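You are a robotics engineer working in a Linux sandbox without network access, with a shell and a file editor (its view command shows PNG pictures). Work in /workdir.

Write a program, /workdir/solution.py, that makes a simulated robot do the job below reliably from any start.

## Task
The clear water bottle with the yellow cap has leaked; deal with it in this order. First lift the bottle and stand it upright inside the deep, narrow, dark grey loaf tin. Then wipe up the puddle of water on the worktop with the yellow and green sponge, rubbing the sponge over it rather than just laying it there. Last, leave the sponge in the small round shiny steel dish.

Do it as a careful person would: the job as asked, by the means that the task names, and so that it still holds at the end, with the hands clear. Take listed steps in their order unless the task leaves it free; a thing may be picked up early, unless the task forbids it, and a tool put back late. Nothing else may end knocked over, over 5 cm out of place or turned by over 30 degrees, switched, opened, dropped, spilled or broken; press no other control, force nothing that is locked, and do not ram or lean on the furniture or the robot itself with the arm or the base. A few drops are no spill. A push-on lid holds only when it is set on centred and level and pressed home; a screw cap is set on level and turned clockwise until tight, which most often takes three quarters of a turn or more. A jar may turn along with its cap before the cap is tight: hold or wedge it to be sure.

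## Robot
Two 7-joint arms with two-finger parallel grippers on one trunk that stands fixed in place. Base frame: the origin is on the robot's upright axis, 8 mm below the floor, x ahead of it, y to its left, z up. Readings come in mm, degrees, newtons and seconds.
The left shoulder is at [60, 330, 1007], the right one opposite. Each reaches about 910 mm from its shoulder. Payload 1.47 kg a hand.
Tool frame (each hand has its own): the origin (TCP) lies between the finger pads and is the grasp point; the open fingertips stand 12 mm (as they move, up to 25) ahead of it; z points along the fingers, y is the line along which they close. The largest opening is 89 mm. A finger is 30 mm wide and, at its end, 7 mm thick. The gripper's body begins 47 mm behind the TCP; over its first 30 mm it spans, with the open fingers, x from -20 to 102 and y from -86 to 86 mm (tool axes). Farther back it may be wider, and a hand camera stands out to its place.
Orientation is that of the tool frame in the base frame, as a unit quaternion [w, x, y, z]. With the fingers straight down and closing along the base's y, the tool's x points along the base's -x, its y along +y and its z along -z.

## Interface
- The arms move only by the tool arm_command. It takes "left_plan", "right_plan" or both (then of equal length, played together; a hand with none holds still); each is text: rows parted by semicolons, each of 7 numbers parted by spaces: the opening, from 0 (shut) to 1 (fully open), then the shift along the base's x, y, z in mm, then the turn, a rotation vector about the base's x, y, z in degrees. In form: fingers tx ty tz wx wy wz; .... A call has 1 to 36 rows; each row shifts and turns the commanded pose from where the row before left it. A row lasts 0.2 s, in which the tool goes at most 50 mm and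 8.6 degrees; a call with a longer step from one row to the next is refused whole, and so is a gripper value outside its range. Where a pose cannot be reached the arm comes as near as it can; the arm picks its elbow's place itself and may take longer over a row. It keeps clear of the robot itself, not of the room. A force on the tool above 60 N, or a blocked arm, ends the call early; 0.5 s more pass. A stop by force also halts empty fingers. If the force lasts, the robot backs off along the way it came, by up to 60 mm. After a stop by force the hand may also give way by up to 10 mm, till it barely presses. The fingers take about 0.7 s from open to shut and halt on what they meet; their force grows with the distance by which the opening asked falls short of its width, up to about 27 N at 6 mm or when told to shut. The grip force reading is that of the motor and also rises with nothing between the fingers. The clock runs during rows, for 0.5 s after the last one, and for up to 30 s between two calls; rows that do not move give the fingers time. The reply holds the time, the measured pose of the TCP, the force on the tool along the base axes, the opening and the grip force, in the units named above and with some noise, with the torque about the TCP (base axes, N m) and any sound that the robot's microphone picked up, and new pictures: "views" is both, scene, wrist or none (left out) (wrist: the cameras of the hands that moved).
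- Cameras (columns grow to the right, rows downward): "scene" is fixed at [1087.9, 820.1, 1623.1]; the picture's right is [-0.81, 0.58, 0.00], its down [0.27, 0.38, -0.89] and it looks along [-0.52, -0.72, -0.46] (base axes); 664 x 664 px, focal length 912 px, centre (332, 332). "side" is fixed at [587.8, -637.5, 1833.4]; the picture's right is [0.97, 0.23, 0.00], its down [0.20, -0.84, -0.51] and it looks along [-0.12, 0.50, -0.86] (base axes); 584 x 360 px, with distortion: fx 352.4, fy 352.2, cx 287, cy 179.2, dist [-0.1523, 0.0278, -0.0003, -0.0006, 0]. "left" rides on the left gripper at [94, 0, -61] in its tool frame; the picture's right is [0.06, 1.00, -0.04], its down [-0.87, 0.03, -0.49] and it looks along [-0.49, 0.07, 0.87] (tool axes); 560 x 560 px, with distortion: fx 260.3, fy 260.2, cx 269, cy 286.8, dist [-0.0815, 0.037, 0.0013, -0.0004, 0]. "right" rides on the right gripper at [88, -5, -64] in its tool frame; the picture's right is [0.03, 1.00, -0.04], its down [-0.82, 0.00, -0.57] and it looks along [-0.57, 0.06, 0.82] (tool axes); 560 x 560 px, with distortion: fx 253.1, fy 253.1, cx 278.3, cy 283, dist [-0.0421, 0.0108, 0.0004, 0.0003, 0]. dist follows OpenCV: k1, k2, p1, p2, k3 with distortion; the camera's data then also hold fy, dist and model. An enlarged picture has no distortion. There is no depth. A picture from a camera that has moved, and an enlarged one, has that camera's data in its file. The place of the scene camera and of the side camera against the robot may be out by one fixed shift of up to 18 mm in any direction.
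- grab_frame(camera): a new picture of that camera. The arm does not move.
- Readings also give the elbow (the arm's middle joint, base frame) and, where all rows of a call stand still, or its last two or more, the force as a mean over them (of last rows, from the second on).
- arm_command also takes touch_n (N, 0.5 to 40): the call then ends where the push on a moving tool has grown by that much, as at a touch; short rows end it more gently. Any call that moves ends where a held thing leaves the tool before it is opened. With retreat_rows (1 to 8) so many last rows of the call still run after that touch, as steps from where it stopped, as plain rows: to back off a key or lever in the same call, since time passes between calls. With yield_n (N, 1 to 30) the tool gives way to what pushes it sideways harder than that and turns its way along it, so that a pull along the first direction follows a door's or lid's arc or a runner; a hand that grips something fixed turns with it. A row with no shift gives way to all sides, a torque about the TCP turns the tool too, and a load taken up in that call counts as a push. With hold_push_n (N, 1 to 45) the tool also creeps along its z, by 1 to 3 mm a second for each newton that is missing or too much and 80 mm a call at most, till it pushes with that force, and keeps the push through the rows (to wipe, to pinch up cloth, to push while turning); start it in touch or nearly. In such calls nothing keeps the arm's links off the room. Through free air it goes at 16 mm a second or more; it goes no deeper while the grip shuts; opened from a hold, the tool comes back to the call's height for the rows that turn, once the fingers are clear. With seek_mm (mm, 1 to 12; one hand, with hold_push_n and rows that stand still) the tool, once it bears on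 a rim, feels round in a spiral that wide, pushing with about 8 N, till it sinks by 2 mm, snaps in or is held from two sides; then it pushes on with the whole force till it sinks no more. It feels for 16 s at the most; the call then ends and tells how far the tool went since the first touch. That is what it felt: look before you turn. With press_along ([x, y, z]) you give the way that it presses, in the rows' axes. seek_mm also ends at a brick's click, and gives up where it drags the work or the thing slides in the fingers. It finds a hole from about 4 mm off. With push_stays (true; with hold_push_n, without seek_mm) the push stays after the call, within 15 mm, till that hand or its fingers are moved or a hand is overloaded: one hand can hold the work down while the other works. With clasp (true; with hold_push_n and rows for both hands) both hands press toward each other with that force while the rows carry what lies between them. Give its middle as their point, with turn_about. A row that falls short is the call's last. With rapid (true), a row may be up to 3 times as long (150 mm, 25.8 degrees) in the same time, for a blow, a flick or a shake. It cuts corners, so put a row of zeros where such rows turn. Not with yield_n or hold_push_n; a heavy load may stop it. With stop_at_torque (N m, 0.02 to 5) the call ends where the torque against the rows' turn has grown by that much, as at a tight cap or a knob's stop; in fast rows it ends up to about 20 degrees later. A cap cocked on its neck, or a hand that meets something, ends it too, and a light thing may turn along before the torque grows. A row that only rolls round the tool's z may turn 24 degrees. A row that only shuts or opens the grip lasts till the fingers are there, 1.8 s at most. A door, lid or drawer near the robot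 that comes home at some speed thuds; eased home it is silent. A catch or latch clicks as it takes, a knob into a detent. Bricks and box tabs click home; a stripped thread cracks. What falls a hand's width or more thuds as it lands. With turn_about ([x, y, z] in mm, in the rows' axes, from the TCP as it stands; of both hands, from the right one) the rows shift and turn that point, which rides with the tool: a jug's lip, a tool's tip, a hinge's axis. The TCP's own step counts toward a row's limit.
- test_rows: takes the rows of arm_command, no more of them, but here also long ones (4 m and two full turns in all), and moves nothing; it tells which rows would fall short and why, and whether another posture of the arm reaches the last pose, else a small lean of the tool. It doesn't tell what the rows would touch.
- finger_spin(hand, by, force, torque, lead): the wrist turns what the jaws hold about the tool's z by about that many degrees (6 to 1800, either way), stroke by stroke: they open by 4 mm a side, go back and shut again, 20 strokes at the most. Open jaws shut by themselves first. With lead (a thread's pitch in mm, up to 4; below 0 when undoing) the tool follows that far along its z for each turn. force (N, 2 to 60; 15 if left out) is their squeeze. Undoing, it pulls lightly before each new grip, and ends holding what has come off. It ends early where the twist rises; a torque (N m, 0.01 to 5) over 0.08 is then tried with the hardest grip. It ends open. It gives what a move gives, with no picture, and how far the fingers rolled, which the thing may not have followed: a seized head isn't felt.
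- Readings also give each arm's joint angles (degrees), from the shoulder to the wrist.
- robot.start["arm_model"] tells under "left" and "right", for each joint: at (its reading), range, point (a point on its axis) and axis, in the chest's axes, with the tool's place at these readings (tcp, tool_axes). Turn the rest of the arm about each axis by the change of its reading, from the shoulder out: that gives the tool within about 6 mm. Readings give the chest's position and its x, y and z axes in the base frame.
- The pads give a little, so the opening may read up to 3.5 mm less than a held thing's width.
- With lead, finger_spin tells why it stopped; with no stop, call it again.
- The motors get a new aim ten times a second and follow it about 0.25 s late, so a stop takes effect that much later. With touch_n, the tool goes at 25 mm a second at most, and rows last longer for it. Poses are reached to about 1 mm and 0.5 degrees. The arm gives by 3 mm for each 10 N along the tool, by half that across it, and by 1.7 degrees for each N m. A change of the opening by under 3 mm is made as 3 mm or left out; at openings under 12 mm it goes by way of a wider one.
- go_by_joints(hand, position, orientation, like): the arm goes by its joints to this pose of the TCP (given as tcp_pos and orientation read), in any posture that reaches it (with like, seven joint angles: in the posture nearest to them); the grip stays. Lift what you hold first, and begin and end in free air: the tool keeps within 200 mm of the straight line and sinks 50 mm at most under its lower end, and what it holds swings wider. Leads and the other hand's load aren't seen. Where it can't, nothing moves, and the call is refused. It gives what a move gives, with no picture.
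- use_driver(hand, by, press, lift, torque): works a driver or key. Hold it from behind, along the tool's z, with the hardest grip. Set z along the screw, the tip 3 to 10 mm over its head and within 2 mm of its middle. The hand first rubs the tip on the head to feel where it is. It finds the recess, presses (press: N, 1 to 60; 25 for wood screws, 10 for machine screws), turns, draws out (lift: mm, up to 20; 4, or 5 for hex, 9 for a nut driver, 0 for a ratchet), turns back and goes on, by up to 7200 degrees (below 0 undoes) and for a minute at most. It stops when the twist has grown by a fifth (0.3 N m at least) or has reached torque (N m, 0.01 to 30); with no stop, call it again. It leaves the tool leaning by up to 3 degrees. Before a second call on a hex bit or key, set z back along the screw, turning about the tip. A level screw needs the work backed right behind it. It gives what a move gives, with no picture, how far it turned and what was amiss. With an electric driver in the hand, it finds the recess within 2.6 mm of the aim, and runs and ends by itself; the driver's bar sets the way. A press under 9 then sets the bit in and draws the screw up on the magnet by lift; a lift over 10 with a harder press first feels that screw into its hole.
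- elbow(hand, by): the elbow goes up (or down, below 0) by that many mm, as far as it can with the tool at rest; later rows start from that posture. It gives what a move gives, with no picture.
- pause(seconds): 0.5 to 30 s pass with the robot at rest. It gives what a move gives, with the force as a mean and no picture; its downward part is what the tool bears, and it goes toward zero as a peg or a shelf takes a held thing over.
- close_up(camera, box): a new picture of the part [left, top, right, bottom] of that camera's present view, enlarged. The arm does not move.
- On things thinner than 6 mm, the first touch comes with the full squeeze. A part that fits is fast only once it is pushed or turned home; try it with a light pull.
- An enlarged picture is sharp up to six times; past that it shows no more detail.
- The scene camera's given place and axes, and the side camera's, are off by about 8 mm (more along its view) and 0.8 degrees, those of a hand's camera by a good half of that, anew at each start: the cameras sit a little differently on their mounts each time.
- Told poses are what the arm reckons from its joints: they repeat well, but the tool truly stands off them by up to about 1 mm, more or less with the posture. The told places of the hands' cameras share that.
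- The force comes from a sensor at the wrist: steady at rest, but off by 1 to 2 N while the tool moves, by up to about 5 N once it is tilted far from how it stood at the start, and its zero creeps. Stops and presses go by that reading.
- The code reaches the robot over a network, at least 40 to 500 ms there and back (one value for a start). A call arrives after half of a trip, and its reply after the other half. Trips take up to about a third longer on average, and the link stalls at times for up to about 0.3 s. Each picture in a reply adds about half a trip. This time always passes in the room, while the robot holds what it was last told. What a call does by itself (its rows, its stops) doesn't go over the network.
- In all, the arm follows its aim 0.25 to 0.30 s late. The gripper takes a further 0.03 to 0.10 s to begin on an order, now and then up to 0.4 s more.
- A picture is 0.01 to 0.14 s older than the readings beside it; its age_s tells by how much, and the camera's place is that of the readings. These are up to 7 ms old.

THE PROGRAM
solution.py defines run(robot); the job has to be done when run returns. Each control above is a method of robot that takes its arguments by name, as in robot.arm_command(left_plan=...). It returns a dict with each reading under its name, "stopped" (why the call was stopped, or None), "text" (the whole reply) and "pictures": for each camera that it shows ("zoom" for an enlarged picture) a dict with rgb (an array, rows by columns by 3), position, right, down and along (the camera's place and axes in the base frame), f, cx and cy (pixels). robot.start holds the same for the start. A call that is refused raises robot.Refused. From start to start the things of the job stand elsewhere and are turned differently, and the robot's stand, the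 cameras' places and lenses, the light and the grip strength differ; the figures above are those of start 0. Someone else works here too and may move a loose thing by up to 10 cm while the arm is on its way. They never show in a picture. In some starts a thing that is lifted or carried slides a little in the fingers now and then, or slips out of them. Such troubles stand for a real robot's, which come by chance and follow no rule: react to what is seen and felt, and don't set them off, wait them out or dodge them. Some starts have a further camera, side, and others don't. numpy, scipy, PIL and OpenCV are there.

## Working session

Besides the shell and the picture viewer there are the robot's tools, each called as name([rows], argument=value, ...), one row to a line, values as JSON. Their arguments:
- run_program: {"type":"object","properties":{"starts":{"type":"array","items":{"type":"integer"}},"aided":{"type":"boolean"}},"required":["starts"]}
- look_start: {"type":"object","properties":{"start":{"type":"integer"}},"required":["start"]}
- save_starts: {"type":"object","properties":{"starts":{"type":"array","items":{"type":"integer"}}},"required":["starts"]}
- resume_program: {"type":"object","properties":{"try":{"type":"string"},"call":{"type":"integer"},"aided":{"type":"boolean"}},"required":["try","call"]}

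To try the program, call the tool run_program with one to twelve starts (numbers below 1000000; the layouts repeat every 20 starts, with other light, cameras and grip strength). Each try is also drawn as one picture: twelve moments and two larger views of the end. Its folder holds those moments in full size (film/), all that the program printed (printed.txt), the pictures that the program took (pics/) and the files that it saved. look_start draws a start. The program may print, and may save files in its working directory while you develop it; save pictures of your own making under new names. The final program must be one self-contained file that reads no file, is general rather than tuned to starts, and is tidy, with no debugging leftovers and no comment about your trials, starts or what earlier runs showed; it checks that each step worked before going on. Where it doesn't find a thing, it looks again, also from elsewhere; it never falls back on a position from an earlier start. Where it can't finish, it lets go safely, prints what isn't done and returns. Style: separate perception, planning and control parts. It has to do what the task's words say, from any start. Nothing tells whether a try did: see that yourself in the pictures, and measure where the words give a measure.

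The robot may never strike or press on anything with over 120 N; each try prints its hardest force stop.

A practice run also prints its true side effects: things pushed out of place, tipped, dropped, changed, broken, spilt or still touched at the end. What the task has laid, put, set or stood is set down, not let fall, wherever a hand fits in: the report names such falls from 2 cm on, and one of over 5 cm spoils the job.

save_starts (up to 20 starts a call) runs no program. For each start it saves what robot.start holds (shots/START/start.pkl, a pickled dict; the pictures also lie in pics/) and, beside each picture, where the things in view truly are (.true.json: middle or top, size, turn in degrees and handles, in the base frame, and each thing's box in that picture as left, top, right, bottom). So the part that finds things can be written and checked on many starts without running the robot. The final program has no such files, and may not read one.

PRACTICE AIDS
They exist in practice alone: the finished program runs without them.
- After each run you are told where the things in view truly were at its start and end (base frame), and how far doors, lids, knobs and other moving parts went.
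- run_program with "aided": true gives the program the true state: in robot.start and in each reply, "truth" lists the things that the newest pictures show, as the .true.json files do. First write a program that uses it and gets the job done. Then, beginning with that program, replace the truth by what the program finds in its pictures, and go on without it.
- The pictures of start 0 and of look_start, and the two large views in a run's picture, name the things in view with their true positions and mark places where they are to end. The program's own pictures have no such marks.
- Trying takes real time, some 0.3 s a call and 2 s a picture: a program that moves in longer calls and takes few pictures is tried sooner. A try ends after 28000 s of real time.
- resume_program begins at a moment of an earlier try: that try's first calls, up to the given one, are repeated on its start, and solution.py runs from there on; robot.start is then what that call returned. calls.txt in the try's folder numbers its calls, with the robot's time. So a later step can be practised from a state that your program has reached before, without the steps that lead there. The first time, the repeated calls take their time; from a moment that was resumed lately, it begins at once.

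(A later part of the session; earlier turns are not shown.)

```bash
cd /workdir && cat src/20_things.py src/25_vessels.py src/30_puddle.py
```

```text
# ======================================================================================
# Perception: the bottle and the sponge, by their colours
# ======================================================================================

@dataclass(frozen=True)
class Sighting:
    """A thing as one view shows it, with its outline in pixels; of two, the greater merit wins."""
    thing: object
    view: View
    outline: np.ndarray
    merit: float


def best_of(sightings):
    return max((s for s in sightings if s.merit > 0), key=lambda s: s.merit, default=None)


def within_range(thing, last_seen):
    return last_seen is None or level_distance(thing.place, last_seen.place) < MOVED_AT_MOST


def yellow(view, lowest_hue=37, lowest_saturation=0.38):
    hue, saturation, value = view.hsv
    return (hue > lowest_hue) & (hue < 70) & (saturation > lowest_saturation) & (value > 0.2)


def green(view, lowest_hue=70):
    hue, saturation, value = view.hsv
    return (hue >= lowest_hue) & (hue < 170) & (saturation > 0.14) & (saturation * value > 0.055)


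def whole_blobs(view, mask, least):
    """Outlines of the compact patches that nothing of the gripper or the picture's border cuts."""
    free = grow(view.open_view > 0, -2)
    return [c for c in blobs(grow(grow(mask, -1), 1), least)
            if free[c[:, 1], c[:, 0]].mean() > 0.95 and solidity(c) > 0.85]


def fit_silhouettes(outlines, make, start, spread):
    """Fit a convex thing to (view, outline) pairs; gives the thing and its misfit in pixels."""
    ways = circle(1, 36)[:, :2].T
    seen = [(view, (outline @ ways).max(0) + 0.3) for view, outline in outlines]
    start = np.asarray(start, float)

    def misfit(x):
        solid = make(x).solid
        return np.concatenate([(view.project(solid) @ ways).max(0) - extent for view, extent in seen])

    x = least_squares(lambda x: np.r_[misfit(x), 2 * (x - start) / spread], start,
                      loss="soft_l1", x_scale=spread, max_nfev=25).x
    return make(x), np.sqrt(np.mean(misfit(x) ** 2))


@dataclass(frozen=True)
class Bottle:
    """The bottle, placed by the top of its yellow cap, which is all that shows well of it."""
    place: np.ndarray
    scale: float = 1.0
    yaw: float = 0.0
    tilt: tuple = LEVEL

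    @property
    def solid(self):
        ring = circle(CAP_RADIUS, 32)
        return self.place + self.scale * np.concatenate([0.92 * ring, ring - 1.5 * UP, ring - CAP_HEIGHT * UP])

    @property
    def body(self):
        rings = [(CAP_RADIUS + 2, 0), (BOTTLE_RADIUS + 2, 65), (BOTTLE_RADIUS + 2, BOTTLE_HEIGHT)]
        return self.place + self.scale * np.concatenate([circle(r, 16) - depth * UP for r, depth in rings])

    def fitted(self, outlines):
        return fit_silhouettes(outlines, lambda x: Bottle(x[:3], x[3]), [*self.place, 1.0], [200, 200, 15, 0.04])

    def shows_in(self, view):
        """Whether a view has the cap's colour where the cap should be."""
        return yellow(view, 33, 0.25)[view.silhouette(self.solid)].mean() > 0.7

    def sag(self, view):
        """How far below its supposed place a close view shows the cap."""
        coloured = yellow(view, 35, 0.4) - 0.5
        return max(range(0, 36, 3), key=lambda depth: coloured[view.silhouette(self.solid - depth * UP)].sum())

    @classmethod
    def spot(cls, view, worktop, last_seen):
        found, z = [], worktop + BOTTLE_HEIGHT
        near_green = grow(grow(green(view), -2), 5)
        for limits in itertools.product((35, 39, 43, 47), (0.25, 0.4)):
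            for outline in whole_blobs(view, yellow(view, *limits), 60):
                footprint = view.on_level(outline, z - CAP_HEIGHT / 2)
                width = min(cv2.minAreaRect(footprint[:, :2].astype(np.float32))[1])
                guess = cls(at_height(footprint.mean(0), z))
                if (22 < width < 42 and within_range(guess, last_seen)
                        and near_green[outline[:, 1], outline[:, 0]].mean() < 0.25):
                    bottle, misfit = guess.fitted([(view, outline)])
                    doubt = misfit / math.sqrt(cv2.contourArea(outline)) + abs(bottle.scale - 1) / 8
                    found.append(Sighting(bottle, view, outline, 0.06 - doubt))
        return best_of(found)


@dataclass(frozen=True)
class Sponge:
    """The sponge as it lies, placed by the middle of its underside; yaw is along its length."""
    place: np.ndarray
    yaw: float
    size: np.ndarray
    tilt: tuple = LEVEL

    @property
    def solid(self):
        outline = rounded_rectangle(*self.size[:2], 7.0, (2, 2))
        faces = np.concatenate([outline + UP, outline + (self.size[2] - 1) * UP])
        return self.place + attitude(self.yaw, self.tilt).apply(faces)

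    def fitted(self, outlines):
        """The sponge that fits the outlines: level, unless several views show that it leans on something."""
        start, spread = [*self.place, self.yaw, *self.size], [200, 200, 30 if len(outlines) > 1 else 4, 90, 3, 2, 0.7]
        fits = [fit_silhouettes(outlines, lambda x: Sponge(x[:3], x[3], x[4:]), start, spread)]
        if len(outlines) > 1 and fits[0][1] > 0.8:
            for tilt in circle(20, 4)[:, :2]:
                sponge, misfit = fit_silhouettes(outlines, lambda x: Sponge(x[:3], x[3], x[4:7], tuple(x[7:])),
                                                 [*start, *tilt], [*spread, 30, 30])
                if math.hypot(*sponge.tilt) > 9 and misfit < 0.6 * fits[0][1]:
                    fits.append((sponge, misfit))
        return min(fits, key=lambda fit: fit[1])

    def shows_in(self, view):
        """Whether a view, however near, has the sponge's colours where the sponge should be."""
        expected = view.silhouette(self.solid) & (view.open_view > 0)
        return (green(view) | yellow(view, 33, 0.25))[expected].sum() > 0.75 * expected.sum()

    @classmethod
    def sightings_in(cls, view, mask, worktop, last_seen):
        for outline in whole_blobs(view, grow(grow(mask, 1), -1), 250):
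            footprint = view.on_level(outline, worktop + SPONGE_SIZE[2])[:, :2].astype(np.float32)
            centre, sides, angle = cv2.minAreaRect(footprint)
            flat = cls(at_height(centre, worktop), angle + 90 * (sides[0] < sides[1]), SPONGE_SIZE)
            if not (25 < min(sides) < 115 and 70 < max(sides) < 150 and within_range(flat, last_seen)):
                continue
            patch = cv2.fillPoly(np.zeros(mask.shape, np.uint8), [outline], 1) > 0
            on_edge = replace(flat, size=SPONGE_SIZE[[0, 2, 1]])
            for guess in (flat, replace(flat, yaw=flat.yaw + 90), on_edge):
                sponge, misfit = guess.fitted([(view, outline)])
                doubt = (misfit / math.sqrt(patch.sum()) + np.abs(sponge.size - guess.size).sum() / 1200
                         + 0.01 * (guess is on_edge) + 0.012 * (green(view)[patch].mean() < 0.1))
                yield Sighting(sponge, view, outline, 0.035 - doubt)

    @classmethod
    def spot(cls, view, worktop, last_seen):
        """By both its colours or, where steel mirrors the yellow, by the green alone."""
        both = (cls.sightings_in(view, green(view) | yellow(view, hue), worktop, last_seen) for hue in (38, 45))
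        return best_of(itertools.chain(*both)) or best_of(cls.sightings_in(view, green(view, 85), worktop, last_seen))


# ======================================================================================
# Perception: the tin and the dish, by their edges
# ======================================================================================

def doubled_normals(closed):
    """The normals of a closed flat curve, with doubled angles as in edge_field."""
    tx, ty = np.moveaxis(unit(np.roll(closed, -1, -2) - np.roll(closed, 1, -2)), -1, 0)
    return np.stack([ty * ty - tx * tx, -2 * tx * ty], -1)


def edge_support(view, curve):
    """For each point of a closed curve, from 0 to 1, how well an edge of the picture runs along it."""
    pixels = view.project(curve)
    return np.maximum((sample(view.edges, pixels) * doubled_normals(pixels)).sum(-1), 0.0)


@dataclass(frozen=True)
class Vessel:
    """An open vessel, placed by the middle of its underside.

    Each kind has the curves RIM, FLOOR and EDGES in its own frame, and the YAWS to try."""
    place: np.ndarray
    yaw: float = 0.0
    scale: float = 1.0

    def to_base(self, points):
        return self.place + self.scale * turned(points, self.yaw)

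    def to_own(self, points):
        return turned(points - self.place, -self.yaw) / self.scale

    @property
    def rim(self):
        return self.to_base(self.RIM)

    @property
    def solid(self):
        return self.to_base(np.concatenate([self.RIM, self.FLOOR]))

    def snapped(self, view, scale):
        """The vessel nudged, in ever smaller steps, till its edges lie best on the picture's."""
        def support(v):
            return sum(edge_support(view, v.to_base(c)).sum() for c in v.EDGES) - (50 * (v.scale - scale)) ** 2

        best, three = self, (0, -1, 1)
        nudges = list(itertools.product(three, three, three if len(self.YAWS) > 1 else (0,), three))
        for step in (4.0, 2.5, 1.5, 0.8):
            best = max((type(self)(best.to_base(step * np.array([x, y, 0.0])), best.yaw + step * turn / 2,
                                   best.scale + step * swell / 130) for x, y, turn, swell in nudges), key=support)
        return best

    def shows_in(self, view):
        """Whether what a view shows of the rim, however little, lies where it should."""
        rims = self.rim + box_points([(-7, 7), (-7, 7), (-6, 6)], 1.6)[:, None]
        return edge_support(view, rims).sum(1).max() >= 0.62 * view.shows(self.rim).sum() - 2

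    @classmethod
    def candidates(cls, view, grid):
        """The places on a grid at rim height where a view's edges follow the rim, best first."""
        flat, shown = view.flattened(blur(view.log_colour, 0.8), grid)
        field = blur(edge_field(flat, 0.02) * grow(shown, -1)[..., None], 1.0)
        stamp = Grid(np.zeros(3), 148.0, grid.step)
        shapes = [cls(-cls.RIM[0, 2] * UP, yaw, scale) for yaw in cls.YAWS for scale in (0.97, 1.03)]
        best, which = np.full(shown.shape, -1.0, np.float32), np.zeros(shown.shape, int)
        for index, shape in enumerate(shapes):
            cells = stamp.to_cells(shape.rim)
            kernel = np.zeros(stamp.points.shape[:2] + (2,), np.float32)
            kernel[tuple(np.round(cells[:, ::-1]).astype(int).T)] = doubled_normals(cells) / len(cells)
            score = sum(cv2.filter2D(field[..., i], -1, kernel[..., i], borderType=cv2.BORDER_CONSTANT)
                        for i in (0, 1))
            which[score > best] = index
            best = np.maximum(best, score)
        peaks = np.argwhere((best == ndimage.maximum_filter(best, 5)) & (best > 0.15))
        for row, column in sorted(peaks, key=lambda peak: -best[tuple(peak)])[:100]:
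            shape = shapes[which[row, column]]
            yield replace(shape, place=shape.place + grid.to_base([column, row]))

    @classmethod
    def spot(cls, view, worktop, last_seen):
        """Near where it was last seen it may be half hidden; elsewhere most of it must show."""
        def possible(vessel):
            rim, floor = (view.shows(vessel.to_base(curve)).mean() for curve in (cls.RIM, 0.8 * cls.FLOOR))
            return (rim > (0.5 if last_seen else 0.75) and floor > 0.2 and view.steepness(vessel.place) > 42
                    and within_range(vessel, last_seen) and vessel.has_its_colour(view))

        level = worktop + cls.RIM[0, 2]
        if last_seen:
            unmoved = [replace(last_seen, place=at_height(last_seen.place, worktop))]
            grid, scale = Grid(at_height(last_seen.place, level), 280.0, 4.0), last_seen.scale
        else:
            unmoved, grid, scale = [], view.field(level, 4.0), 1.0
        rough = itertools.islice(filter(possible, itertools.chain(unmoved, cls.candidates(view, grid))), 5)
        fine = filter(possible, (vessel.snapped(view, scale) for vessel in rough))
        return best_of(Sighting(v, view, view.project(v.rim), v.likeness(view) - 0.65) for v in fine)


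def tin_ring(inset, height=TIN_SIZE[2] - 2):
    return rounded_rectangle(*(TIN_SIZE[:2] - 2 * inset), max(16.0 - inset, 6.0)) + height * UP


class Tin(Vessel):
    """The loaf tin; yaw is along its length."""
    RIM, FLOOR = tin_ring(0.5), tin_ring(TIN_TAPER, 0)
    EDGES = RIM, tin_ring(6.5)
    YAWS = range(0, 180, 5)

    def has_its_colour(self, view):
        wall = self.to_base(tin_ring(9))
        saturation, value = view.tones(wall[view.shows(wall)])
        return np.mean((value < 0.8) & (saturation < 0.3)) > 0.8 and np.median(value) < 0.62

    def likeness(self, view):
        """From 0 to 1: a lip with clear edges on every side."""
        outer, inner = (edge_support(view, self.to_base(curve)) for curve in self.EDGES)
        lip, seen = 0.7 * np.maximum(outer, inner) + 0.3 * np.minimum(outer, inner), view.shows(self.rim)
        sides = [lip[side][seen[side]].mean() for side in np.split(np.arange(len(lip)), [27, 41, 67])
                 if seen[side].mean() > 0.3]
        return (lip[seen].mean() + min(sides)) / 2 if len(sides) > 2 else 0.0

    def distance(self, points):
        """How far points are from the tin, taken as a solid block; below zero within it."""
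        own = self.to_own(points)
        taper = TIN_TAPER * np.clip(1 - own[..., 2:] / TIN_SIZE[2], 0, 1)
        return np.maximum((np.abs(own[..., :2]) - TIN_SIZE[:2] / 2 + taper).max(-1), own[..., 2] - TIN_SIZE[2])


class Dish(Vessel):
    """The round steel dish."""
    RIM, FLOOR = circle(DISH_RADIUS) + DISH_HEIGHT * UP, circle(DISH_FLOOR_RADIUS) + 2 * UP
    EDGES = RIM, FLOOR
    YAWS = (0,)

    def has_its_colour(self, view):
        floor = self.to_base(0.8 * self.FLOOR)
        saturation, value = view.tones(floor[view.shows(floor)])
        return np.median(saturation) < 0.3 and np.median(value) > 0.25

    def likeness(self, view):
        """From 0 to 1: a round rim, and a round floor with nothing on it."""
        curves = [self.to_base(curve) for curve in self.EDGES]
        support = np.mean([edge_support(view, c).sum() / max(view.shows(c).sum(), 20) for c in curves])
        middle = self.to_base(np.concatenate([circle(radius) + 15 * UP for radius in (10, 20, 30, 38)]))
        roughness = np.linalg.norm(sample(view.edges, view.project(middle)), axis=1).mean()
        return support - max(0.0, roughness - 0.3)

    def distance(self, points):
        """How far points are from the dish, taken as a solid block; below zero within it."""
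        own = self.to_own(points)
        radius = np.interp(own[..., 2], [0, DISH_HEIGHT], [DISH_FLOOR_RADIUS, DISH_RADIUS])
        return np.maximum(np.linalg.norm(own[..., :2], axis=-1) - radius, own[..., 2] - DISH_HEIGHT)


# ======================================================================================
# Perception: the puddle
# ======================================================================================

def wetness_maps(view, grid):
    """Water makes the worktop bluer and darker: a map of each, on about the same scale,
    and the cells that show plain worktop, wet or dry."""
    flat, shown = view.flattened(view.log_colour, grid)
    plain = shown & (flat.mean(2) > -0.55) & (np.ptp(flat, axis=2) < 0.17)
    return blur(flat[..., 1:].mean(2) - flat[..., 0], 1.2), blur(-0.3 * flat.mean(2), 0.8), plain


@dataclass(frozen=True)
class Puddle:
    outline: np.ndarray

    @property
    def place(self):
        return self.outline.mean(0)

    @classmethod
    def spot(cls, view, worktop, last_seen):
        """A sharply bounded wet patch with calm worktop round it; shadows count less, having no tint."""
        grid = Grid(at_height(last_seen.place, worktop), 130.0, 2.0) if last_seen else view.field(worktop, 2.0)
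        bluer, darker, plain = wetness_maps(view, grid)
        calm = (plain & (np.abs(darker - blur(darker, 3)) < 0.008)).astype(np.float32)
        found = []
        for wetness, level in itertools.product((bluer, darker), np.arange(-0.06, 0.13, 0.006)):
            for cells in blobs(grow(grow(plain & (wetness > level), -1), 1), 1500 / grid.step ** 2):
                sides = np.array(cv2.minAreaRect(cells)[1]) * grid.step
                if solidity(cells) < 0.9 or sides.min() < 38 or sides.max() > 150:
                    continue
                outline, out = grid.to_base(cells), unit(cells - cells.mean(0))
                step, tint = (sample(m, cells - 2 * out) - sample(m, cells + 2.5 * out) for m in (wetness, bluer))
                contrast = np.percentile(step * (step < 0.12) * sample(calm, cells + 7 * out), 35)
                contrast *= 1.0 if abs(np.median(tint)) > 0.015 else 0.5
                inside = grid.mask_of(outline)
                if plain[inside].mean() > 0.97 and calm[grow(inside, -4)].mean() > 0.35:
                    found.append(Sighting(cls(outline), view, view.project(outline), contrast - 0.009))
        return best_of(found)

    def wet_share(self, view):
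        """The part of the outline at which a view shows a step from wet to dry, or is blocked.
        A shadow, being soft, makes no such step."""
        grid = Grid(self.place, 110.0, 2.0)
        *maps, plain = wetness_maps(view, grid)
        cells = grid.to_cells(self.outline)
        across = cells + np.arange(-8, 9)[:, None, None] * unit(cells - cells.mean(0))
        clear = sample(grow(plain, -2).astype(np.float32), across) > 0.99
        profiles = ndimage.uniform_filter1d([sample(m, across) for m in maps], 7, mode="wrap")
        falls = profiles[:, :-4] - profiles[:, 4:]
        steps = (falls[:, 4:9] - np.maximum(0, np.maximum(falls[:, :5], falls[:, 8:]))).max((0, 1))
        return np.mean((steps > 0.012) & clear.all(0)) + max(0.0, 0.75 - clear.all(0).mean())


# ======================================================================================
# Perception: what is known of the scene
# ======================================================================================

class Scene:
    """The latest estimates of the worktop's level and of each kind of thing."""

    def __init__(self):
        self.worktop = WORKTOP_GUESS
        self.things, self.sightings, self.views = {}, {}, deque(maxlen=5)

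    def __contains__(self, kind):
        return kind in self.things

    def __getitem__(self, kind):
        return self.things[kind]

    def forget(self, kind):
        self.things.pop(kind, None)

    def expect(self, thing):
        self.things[type(thing)] = thing

    def _note(self, sighting):
        self.expect(sighting.thing)
        self.sightings[type(sighting.thing)] = [sighting]

    def set_worktop(self, level):
        """Take the measured level, and place anew what was placed by the guess."""
        self.worktop = level
        for kind in (Tin, Dish, Puddle):
            if kind in self:
                self.relocate(kind, self.sightings[kind][-1].view)

    def search(self, kind, views):
        """Look for a thing anywhere in some views."""
        sighting = best_of(filter(None, (kind.spot(view, self.worktop, None) for view in views)))
        if sighting:
            self._note(sighting)

    def relocate(self, kind, view):
        """Look for a thing near where it was; tells whether it was found."""
        sighting = kind.spot(view, self.worktop, self[kind])
        if sighting:
            self._note(sighting)
        return sighting is not None

    def stands(self, kind, view):
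        """Whether a view, however little it shows of a vessel, bears out that it has not moved."""
        sighting = kind.spot(view, self.worktop, self[kind])
        if sighting and sighting.merit > 0.11:
            return level_distance(sighting.thing.place, self[kind].place) < 12
        return self[kind].shows_in(view)

    def triangulate(self, kind, view):
        """Place the bottle or sponge exactly, by this view and those since it was relocated.

        Tells whether this view outlines it and agrees with them."""
        sighting = kind.spot(view, self.worktop, self[kind])
        if sighting is None:
            return False
        sightings = [*self.sightings[kind], sighting]
        thing, misfit = self[kind].fitted([(s.view, s.outline) for s in sightings])
        if misfit > 2.5 or np.linalg.norm(thing.place - self[kind].place) > 40:
            return False
        self.expect(thing)
        self.sightings[kind] = sightings
        return True
```

```bash
cd /workdir && cat t_plan.py; cat mk.sh; cat logwrap.py; cat dev.py; cat ed.py; ls; ls runs | tail -50
```

```text
from dev import *
S=build();rnd=np.random.default_rng(int(sys.argv[1]))
class Ob(S.Obstacles):
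    def clutter(s,p): return 0*p[...,0,0]
for k in range(int(sys.argv[1])%2,20,2):
    st=start(k);T=truth(k);R=[S.Reach(st,h) for h in('left','right')];z=T['loaf tin']['foot_top_z'][0]
    for shift,mv in ((0,None),(-100,None),(0,'b'),(0,'t'),(0,'s'),(0,'d'),(-100,'d')):
        def P(n,key,zz):
            d=100*S.direction(rnd.uniform(-110,110)) if key==mv else 0
            return np.array([*T[n]['centre'][:2],zz])+[shift,0,0]+d
        sc=S.Scene();sc.worktop=z
        b=S.Bottle(P('water bottle','b',z+198));t=S.Tin(P('loaf tin','t',z),T['loaf tin']['yaw']);d=S.Dish(P('steel parts dish','d',z))
        sp=S.Sponge(P('sponge','s',z),rnd.uniform(0,180),S.SPONGE_SIZE);pu=S.Puddle(pud('start%d'%k)+[shift,0,0]+S.circle(1,100)*[31,43,0])
        for x in (b,t,d,sp,pu): sc.expect(x)
        o=''
        try:
            h,y1,y2=S.plan_bottle_move(R,b,t);o+='B %s %d '%(h.reach.hand[0],h.tool.pitch)
            hp=S.hand_points(89)
            S.plan_look([h.reach],t.place,290,0,Ob(sc),hp);r,q=S.plan_look([h.reach],b.place,130,0,Ob(sc),hp)
            assert np.isfinite(r.strain(q.at(q.to_base([-60,0,0])))),'second look'
            sc.expect(S.Bottle(S.at_height(t.place,z+198)));ob=Ob(sc)
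            for x in (pu,d): S.plan_look(R,x.place,260,0,ob,hp)
            r,q=S.plan_look(R,sp.place,240,0,ob,hp);r,q2=S.plan_look([r],sp.place,200,60*np.sign(r.shoulder[1]),ob,hp)
            a,c=(S.unit(x.to_base(S.CAMERA_PLACE)-sp.place) for x in(q,q2));ang=np.degrees(np.arccos(a@c));o+='base %.0f '%ang
            h=S.plan_sponge_hold(R,sp,[pu.place,d.place],ob,[]);g=S.Grasp(sp,h);o+='S %s %d %d '%(h.reach.hand[0],h.tool.pitch,h.tool.roll)
            w=S.plan_wipe(g,pu,ob);pts=np.concatenate([S.hand_points(44),g.pose.to_tool(sp.solid)])
            gaps=[min(x.distance(q.to_base(pts)).min() for q in w) for x in(t,d)]
            o+='gaps %.0f %.0f '%tuple(gaps)
            S.plan_look([h.reach],pu.place,210,0,ob,pts);S.plan_look([h.reach],d.place,190,0,ob,pts)
            S.plan_sponge_drop(g,d,ob)
            if min(gaps)<0 or ang<8 or h.tool.pitch>40: print(k,shift,mv,o)
            elif mv is None and not shift: print(k,'base %.0f'%ang,end='; ')
        except (S.Setback,AssertionError) as e: print(k,shift,mv,o,'FAIL',e,sp.place,round(sp.yaw),t.place,pu.place)
cd /workdir; cat src/*.py > core.py; cat core.py logwrap.py $1 > solution.py; python -m pyflakes core.py 2>/dev/null; python -c "import solution"; wc -l core.py


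# ---- practice only ----
class _Log:
    def __init__(s, robot):
        s._r = robot; s.start = robot.start; s.Refused = robot.Refused; s.n = 0; s.T = {}; s.rec = []
        s._note('start', {}, robot.start)
    def _note(s, name, k, r):
        s.rec.append((s.n, name, {a: b for a, b in k.items()}, {a: ({c: {e: f for e, f in p.items() if e != 'rgb'} for c, p in b.items()} if a == 'pictures' else b) for a, b in r.items() if a != 'text'}))
        h = 'left' if ('left_plan' in k or k.get('camera') == 'left' or k.get('hand') == 'left') else 'right'
        if name in ('arm_command', 'go_by_joints', 'pause', 'elbow'):
            o = {a: b for a, b in k.items() if 'plan' not in a and a != 'press_along'}
            w, x, y, z = r[h + '_orientation']
            e = (Rotation.from_quat([x, y, z, w]) * FLIP).as_euler('ZXY', degrees=True)
            print('#', s.n, r['time'], h[0], r[h + '_tcp_pos'], 'ypr %.0f %.0f %.0f' % (e[0], -e[2], e[1]), 'F', r[h + '_ft_force'], 'o', r[h + '_opening'], r[h + '_grip_force'], 'J', *[int(v) for v in r[h + '_joint angles']], *o, (r['stopped'] or '')[:110], *[(a, b) for a, b in r.items() if 'sound' in a or 'heard' in a])
        elif name != 'start':
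            print('#', s.n, name, k.get('camera'))
        for t in r.get('truth') or []:
            old = s.T.get(t['name'])
            if old and (np.linalg.norm(np.subtract(old['centre'], t['centre'])) > 1.9 or abs(old.get('tilt', 0) - t.get('tilt', 0)) > 1) and t['name'] != 'lid':
                print('#    ->', t['name'], t['centre'], t.get('yaw'), t.get('tilt'))
            s.T[t['name']] = t
    def __getattr__(s, name):
        f = getattr(s._r, name)
        def call(**k):
            r = f(**k); s.n += 1; s._note(name, k, r); return r
        return call
import builtins as _b
def print(*a, **k):
    with open('log.txt', 'a') as f: _b.print(*a, file=f)
    if a and str(a[0]).startswith(('Not done', 'Done', 'Trace', 'Setback')): _b.print(*a)
def _spy(name):
    f = getattr(Scene, name)
    def g(self, kind, *a):
        r = f(self, kind, *a); t = self.things.get(kind); s = self.sightings.get(kind)
        print('   ', name, kind.__name__, r, t and np.round(t.place, 1), *[np.round(getattr(t, k), 2) for k in ('yaw', 'tilt', 'scale', 'size') if hasattr(t, k)], 'merit', s and round(float(s[-1].merit), 3))
        return r
    setattr(Scene, name, g)
for _n in ('search', 'relocate', 'triangulate'): _spy(_n)
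_run = run
def run(robot):
    import pickle, traceback
    robot = _Log(robot)
    try:
        globals().get('_prelude', lambda r: None)(robot)
        _run(robot)
    except Exception:
        print(traceback.format_exc())
    pickle.dump(robot.rec, open('rec.pkl', 'wb'))
def _tell(cls, name):
    f = getattr(cls, name)
    def g(self, *a):
        r = f(self, *a); print('   ', type(self).__name__, name, *[x.__name__ for x in a if isinstance(x, type)], r); return r
    setattr(cls, name, g)
for _c, _n in ((Puddle, 'wet_share'), (Scene, 'stands'), (Vessel, 'shows_in'), (Sponge, 'shows_in'), (Job, 'bottle_rise')): _tell(_c, _n)
import cv2,numpy as np,pickle,json,glob
from mont import mont
def start(s): return pickle.load(open(f'shots/{s}/start.pkl','rb'))
def truth(s):
    T={}
    for f in glob.glob(f'shots/{s}/pics/*.true.json'):
        for t in json.load(open(f))['things']: T.setdefault(t['name'],t)
    return T
def project(p,P):
    R=np.array([p['right'],p['down'],p['along']],float)
    q=(np.asarray(P,float)-np.asarray(p['position']))@R.T
    z=np.maximum(q[...,2],1e-3)
    x=q[...,0]/z;y=q[...,1]/z
    k1,k2,p1,p2,k3=p['dist'] if p.get('dist') is not None else (0,)*5
    r=np.minimum(x*x+y*y,3.5);g=1+r*(k1+r*(k2+r*k3))
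    u=x*g+2*p1*x*y+p2*(r+2*x*x);v=y*g+p1*(r+2*y*y)+2*p2*x*y
    return np.stack([p['f']*u+p['cx'],p.get('fy',p['f'])*v+p['cy']],-1)
def ortho(p,c,half,z,res=1.0):
    a=np.arange(-half,half,res)
    X,Y=np.meshgrid(c[0]-a,c[1]-a,indexing='ij')
    uv=project(p,np.stack([X,Y,np.full_like(X,z)],-1)).astype(np.float32)
    return cv2.remap(p['rgb'],uv[...,0],uv[...,1],cv2.INTER_LINEAR)[...,::-1]
import os
from scipy.spatial.transform import Rotation
def load(run):
    """[(n, cam, pic, reply, truth)] for a run"""
    rec=pickle.load(open(run+'/rec.pkl','rb'))
    fs=sorted(glob.glob(run+'/pics/*.png'));out=[];T={};used=set();last={}
    for n,name,k,r in rec:
        last={**last,**r};r={**last,"pictures":r.get("pictures")};T=dict(T);T.update({t['name']:t for t in r.get('truth') or []})
        for cam,p in (r.get('pictures') or {}).items():
            f=next((f for f in fs if f not in used and f.endswith('_'+cam+'.png')),None)
            if f is None: continue
            used.add(f)
            j=json.load(open(f[:-3]+'json'));assert np.allclose(j['position'],p['position']),(f,n)
            p=dict(p);p['rgb']=cv2.imread(f)[...,::-1].copy();p['file']=f
            r=dict(r);r['pictures']=dict(r['pictures']);r['pictures'][cam]=p
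            out.append((n,cam,p,r,T))
    return out
def toolpose(r,h):
    w,x,y,z=r[h+'_orientation'];return np.array(r[h+'_tcp_pos']),Rotation.from_quat([x,y,z,w]).as_matrix()
RUNS=sorted(glob.glob('runs/004_*')+glob.glob('runs/005_*'))
import importlib,sys
def build():
    open('core.py','w').write(''.join(open(f).read() for f in sorted(glob.glob('src/*.py'))))
    import core;return core
def mkpose(S,r,h):
    w,x,y,z=r[h+'_orientation']
    yaw,roll,pitch=(Rotation.from_quat([x,y,z,w])*S.FLIP).as_euler('ZXY',degrees=True)
    return S.Pose(np.array(r[h+'_tcp_pos']),yaw,-pitch,roll)
np.set_printoptions(precision=1,suppress=True,linewidth=200)
os.environ['OMP_NUM_THREADS']='1'
def views(S,run):
    """calibrated views: [(n, hand, view, truth)]"""
    D=load(run);f=run+'/mounts.pkl';M={h:S.Mount() for h in('left','right')}
    if not os.path.exists(f):
        for n,h,p,r,T in D:
            if h in M and r[h+'_opening']>85 and r[h+'_tcp_pos'][2]>1150 and len(M[h].views)<8:
                M[h].learn(S.View(p,mkpose(S,r,h),r[h+'_opening'],M[h]))
        pickle.dump({h:(m.shift,m.turn) for h,m in M.items()},open(f,'wb'))
    for h,(s,t) in pickle.load(open(f,'rb')).items(): M[h].shift,M[h].turn=s,t
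    out=[]
    for n,h,p,r,T in D:
        if h in M:
            q=mkpose(S,r,h);ld=None
            if 25<r[h+'_opening']<35: ld=q.to_tool(np.concatenate([q.p+S.circle(33)-[0,0,z] for z in(60,185)]+[q.p+S.circle(18)+[0,0,10]]))
            out.append((n,h,S.View(p,q,r[h+'_opening'],M[h],ld),T))
    return out
PUD=[(163,183),(174,178),(191,189),(167,189),(182,157),(190,166),(152,163),(180,176),(179,167),(166,190),(157,170),(188,196),(195,163),(164,191),(188,180),(174,160),(220,179),(157,168),(195,178),(191,167)]
CEN=[(563,-21),(542,49),(546,35),(561,-37),(337,430),(467,87),(501,-32),(500,81),(404,-311),(529,36),(494,-47),(525,90),(520,48),(550,-13),(469,113),(508,78),(491,182),(553,13),(497,80),(491,-19)]
def pud(run):
    k=int(run.split('start')[-1])%20;return np.array([CEN[k][0]+300-1.6*PUD[k][1],CEN[k][1]+300-1.6*PUD[k][0],truth(k)['loaf tin']['foot_top_z'][0]])
def replay(S,run,upto=10**9):
    """views of a solution run: {n: (hand, view, truth)}"""
    M={h:S.Mount() for h in('left','right')};out={}
    for n,h,p,r,T in load(run):
        if h not in M or n>upto: continue
        q=mkpose(S,r,h);ld=None;o=r[h+'_opening']
        if 25<o<35: ld=q.to_tool(S.Bottle(q.p+[0,0,8]).body)
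        if 36<o<55: ld=q.to_tool(S.Sponge(q.p-[0,0,34],q.yaw,S.SPONGE_SIZE).solid)
        v=S.View(p,q,o,M[h],ld)
        if o>87 and len(M[h].views)<7: M[h].learn(v)
        out[n if n else h]=(h,v,T)
    return out
def show(run,ns,cols=4,size=420):
    D={n:p for n,h,p,r,T in load(run) if h in('left','right')}
    ns=[n for n in (ns or D) if n in D]
    mont([cv2.resize(D[n]['rgb'][...,::-1],(size,size),interpolation=cv2.INTER_AREA) for n in ns],cols,'v/a.png',ns)
def shows(items,cols=4,size=420):
    ims=[];lab=[]
    for run,ns in items:
        D={n:p for n,h,p,r,T in load('runs/'+run) if h in('left','right')}
        for n in ns:
            ims.append(cv2.resize(D[n]['rgb'][...,::-1],(size,size),interpolation=cv2.INTER_AREA));lab.append(run.split('start')[-1]+':'+str(n))
    mont(ims,cols,'v/a.png',lab)
def sub(f,a,b):
    s=open('/workdir/src/'+f).read()
    assert s.count(a)==1,(f,s.count(a),a[:60])
    open('/workdir/src/'+f,'w').write(s.replace(a,b))
def between(f,a,b,new):
    s=open('/workdir/src/'+f).read()
    i=s.index(a);j=s.index(b,i+1) if b else len(s)
    open('/workdir/src/'+f,'w').write(s[:i]+new+s[j:])
cand0.pkl
cand1.pkl
collect.py
core.py
dev.py
ed.py
feat.pkl
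lib0.py
lib1.py
logwrap.py
mk.sh
mont.py
o1
o2
o3
o4
old_things.py
pics
runs
shots
show.sh
solution.py
src
src_v1
start0
t_cal.py
t_cand.py
t_cap.py
t_chk.py
t_det.py
t_dish.py
t_f2.py
t_feat.py
t_film.py
t_plan.py
t_pud.py
t_pud0.py
t_replay.py
t_sag.py
t_shape.py
t_v2.py
t_ves.py
t_wet.py
t_wet2.py
tab.py
v
ves0.pkl
ves1.pkl
wet.pkl
x_lies.py
004_start24
004_start28
005_start1
005_start11
005_start15
005_start16
005_start2
005_start3
005_start30
005_start40
005_start5
005_start6
005_start7
005_start9
006_start0
006_start10
007_start0
007_start10
008_start0
008_start10
009_start1
009_start2
009_start3
009_start4
009_start5
009_start6
009_start7
009_start8
009_start9
010_start11
010_start12
010_start13
010_start14
010_start15
010_start16
010_start17
010_start18
010_start19
010_start22
010_start27
010_start28
011_start11
011_start15
011_start22
011_start28
011_start41
011_start44
011_start47
011_start50
011_start53
```

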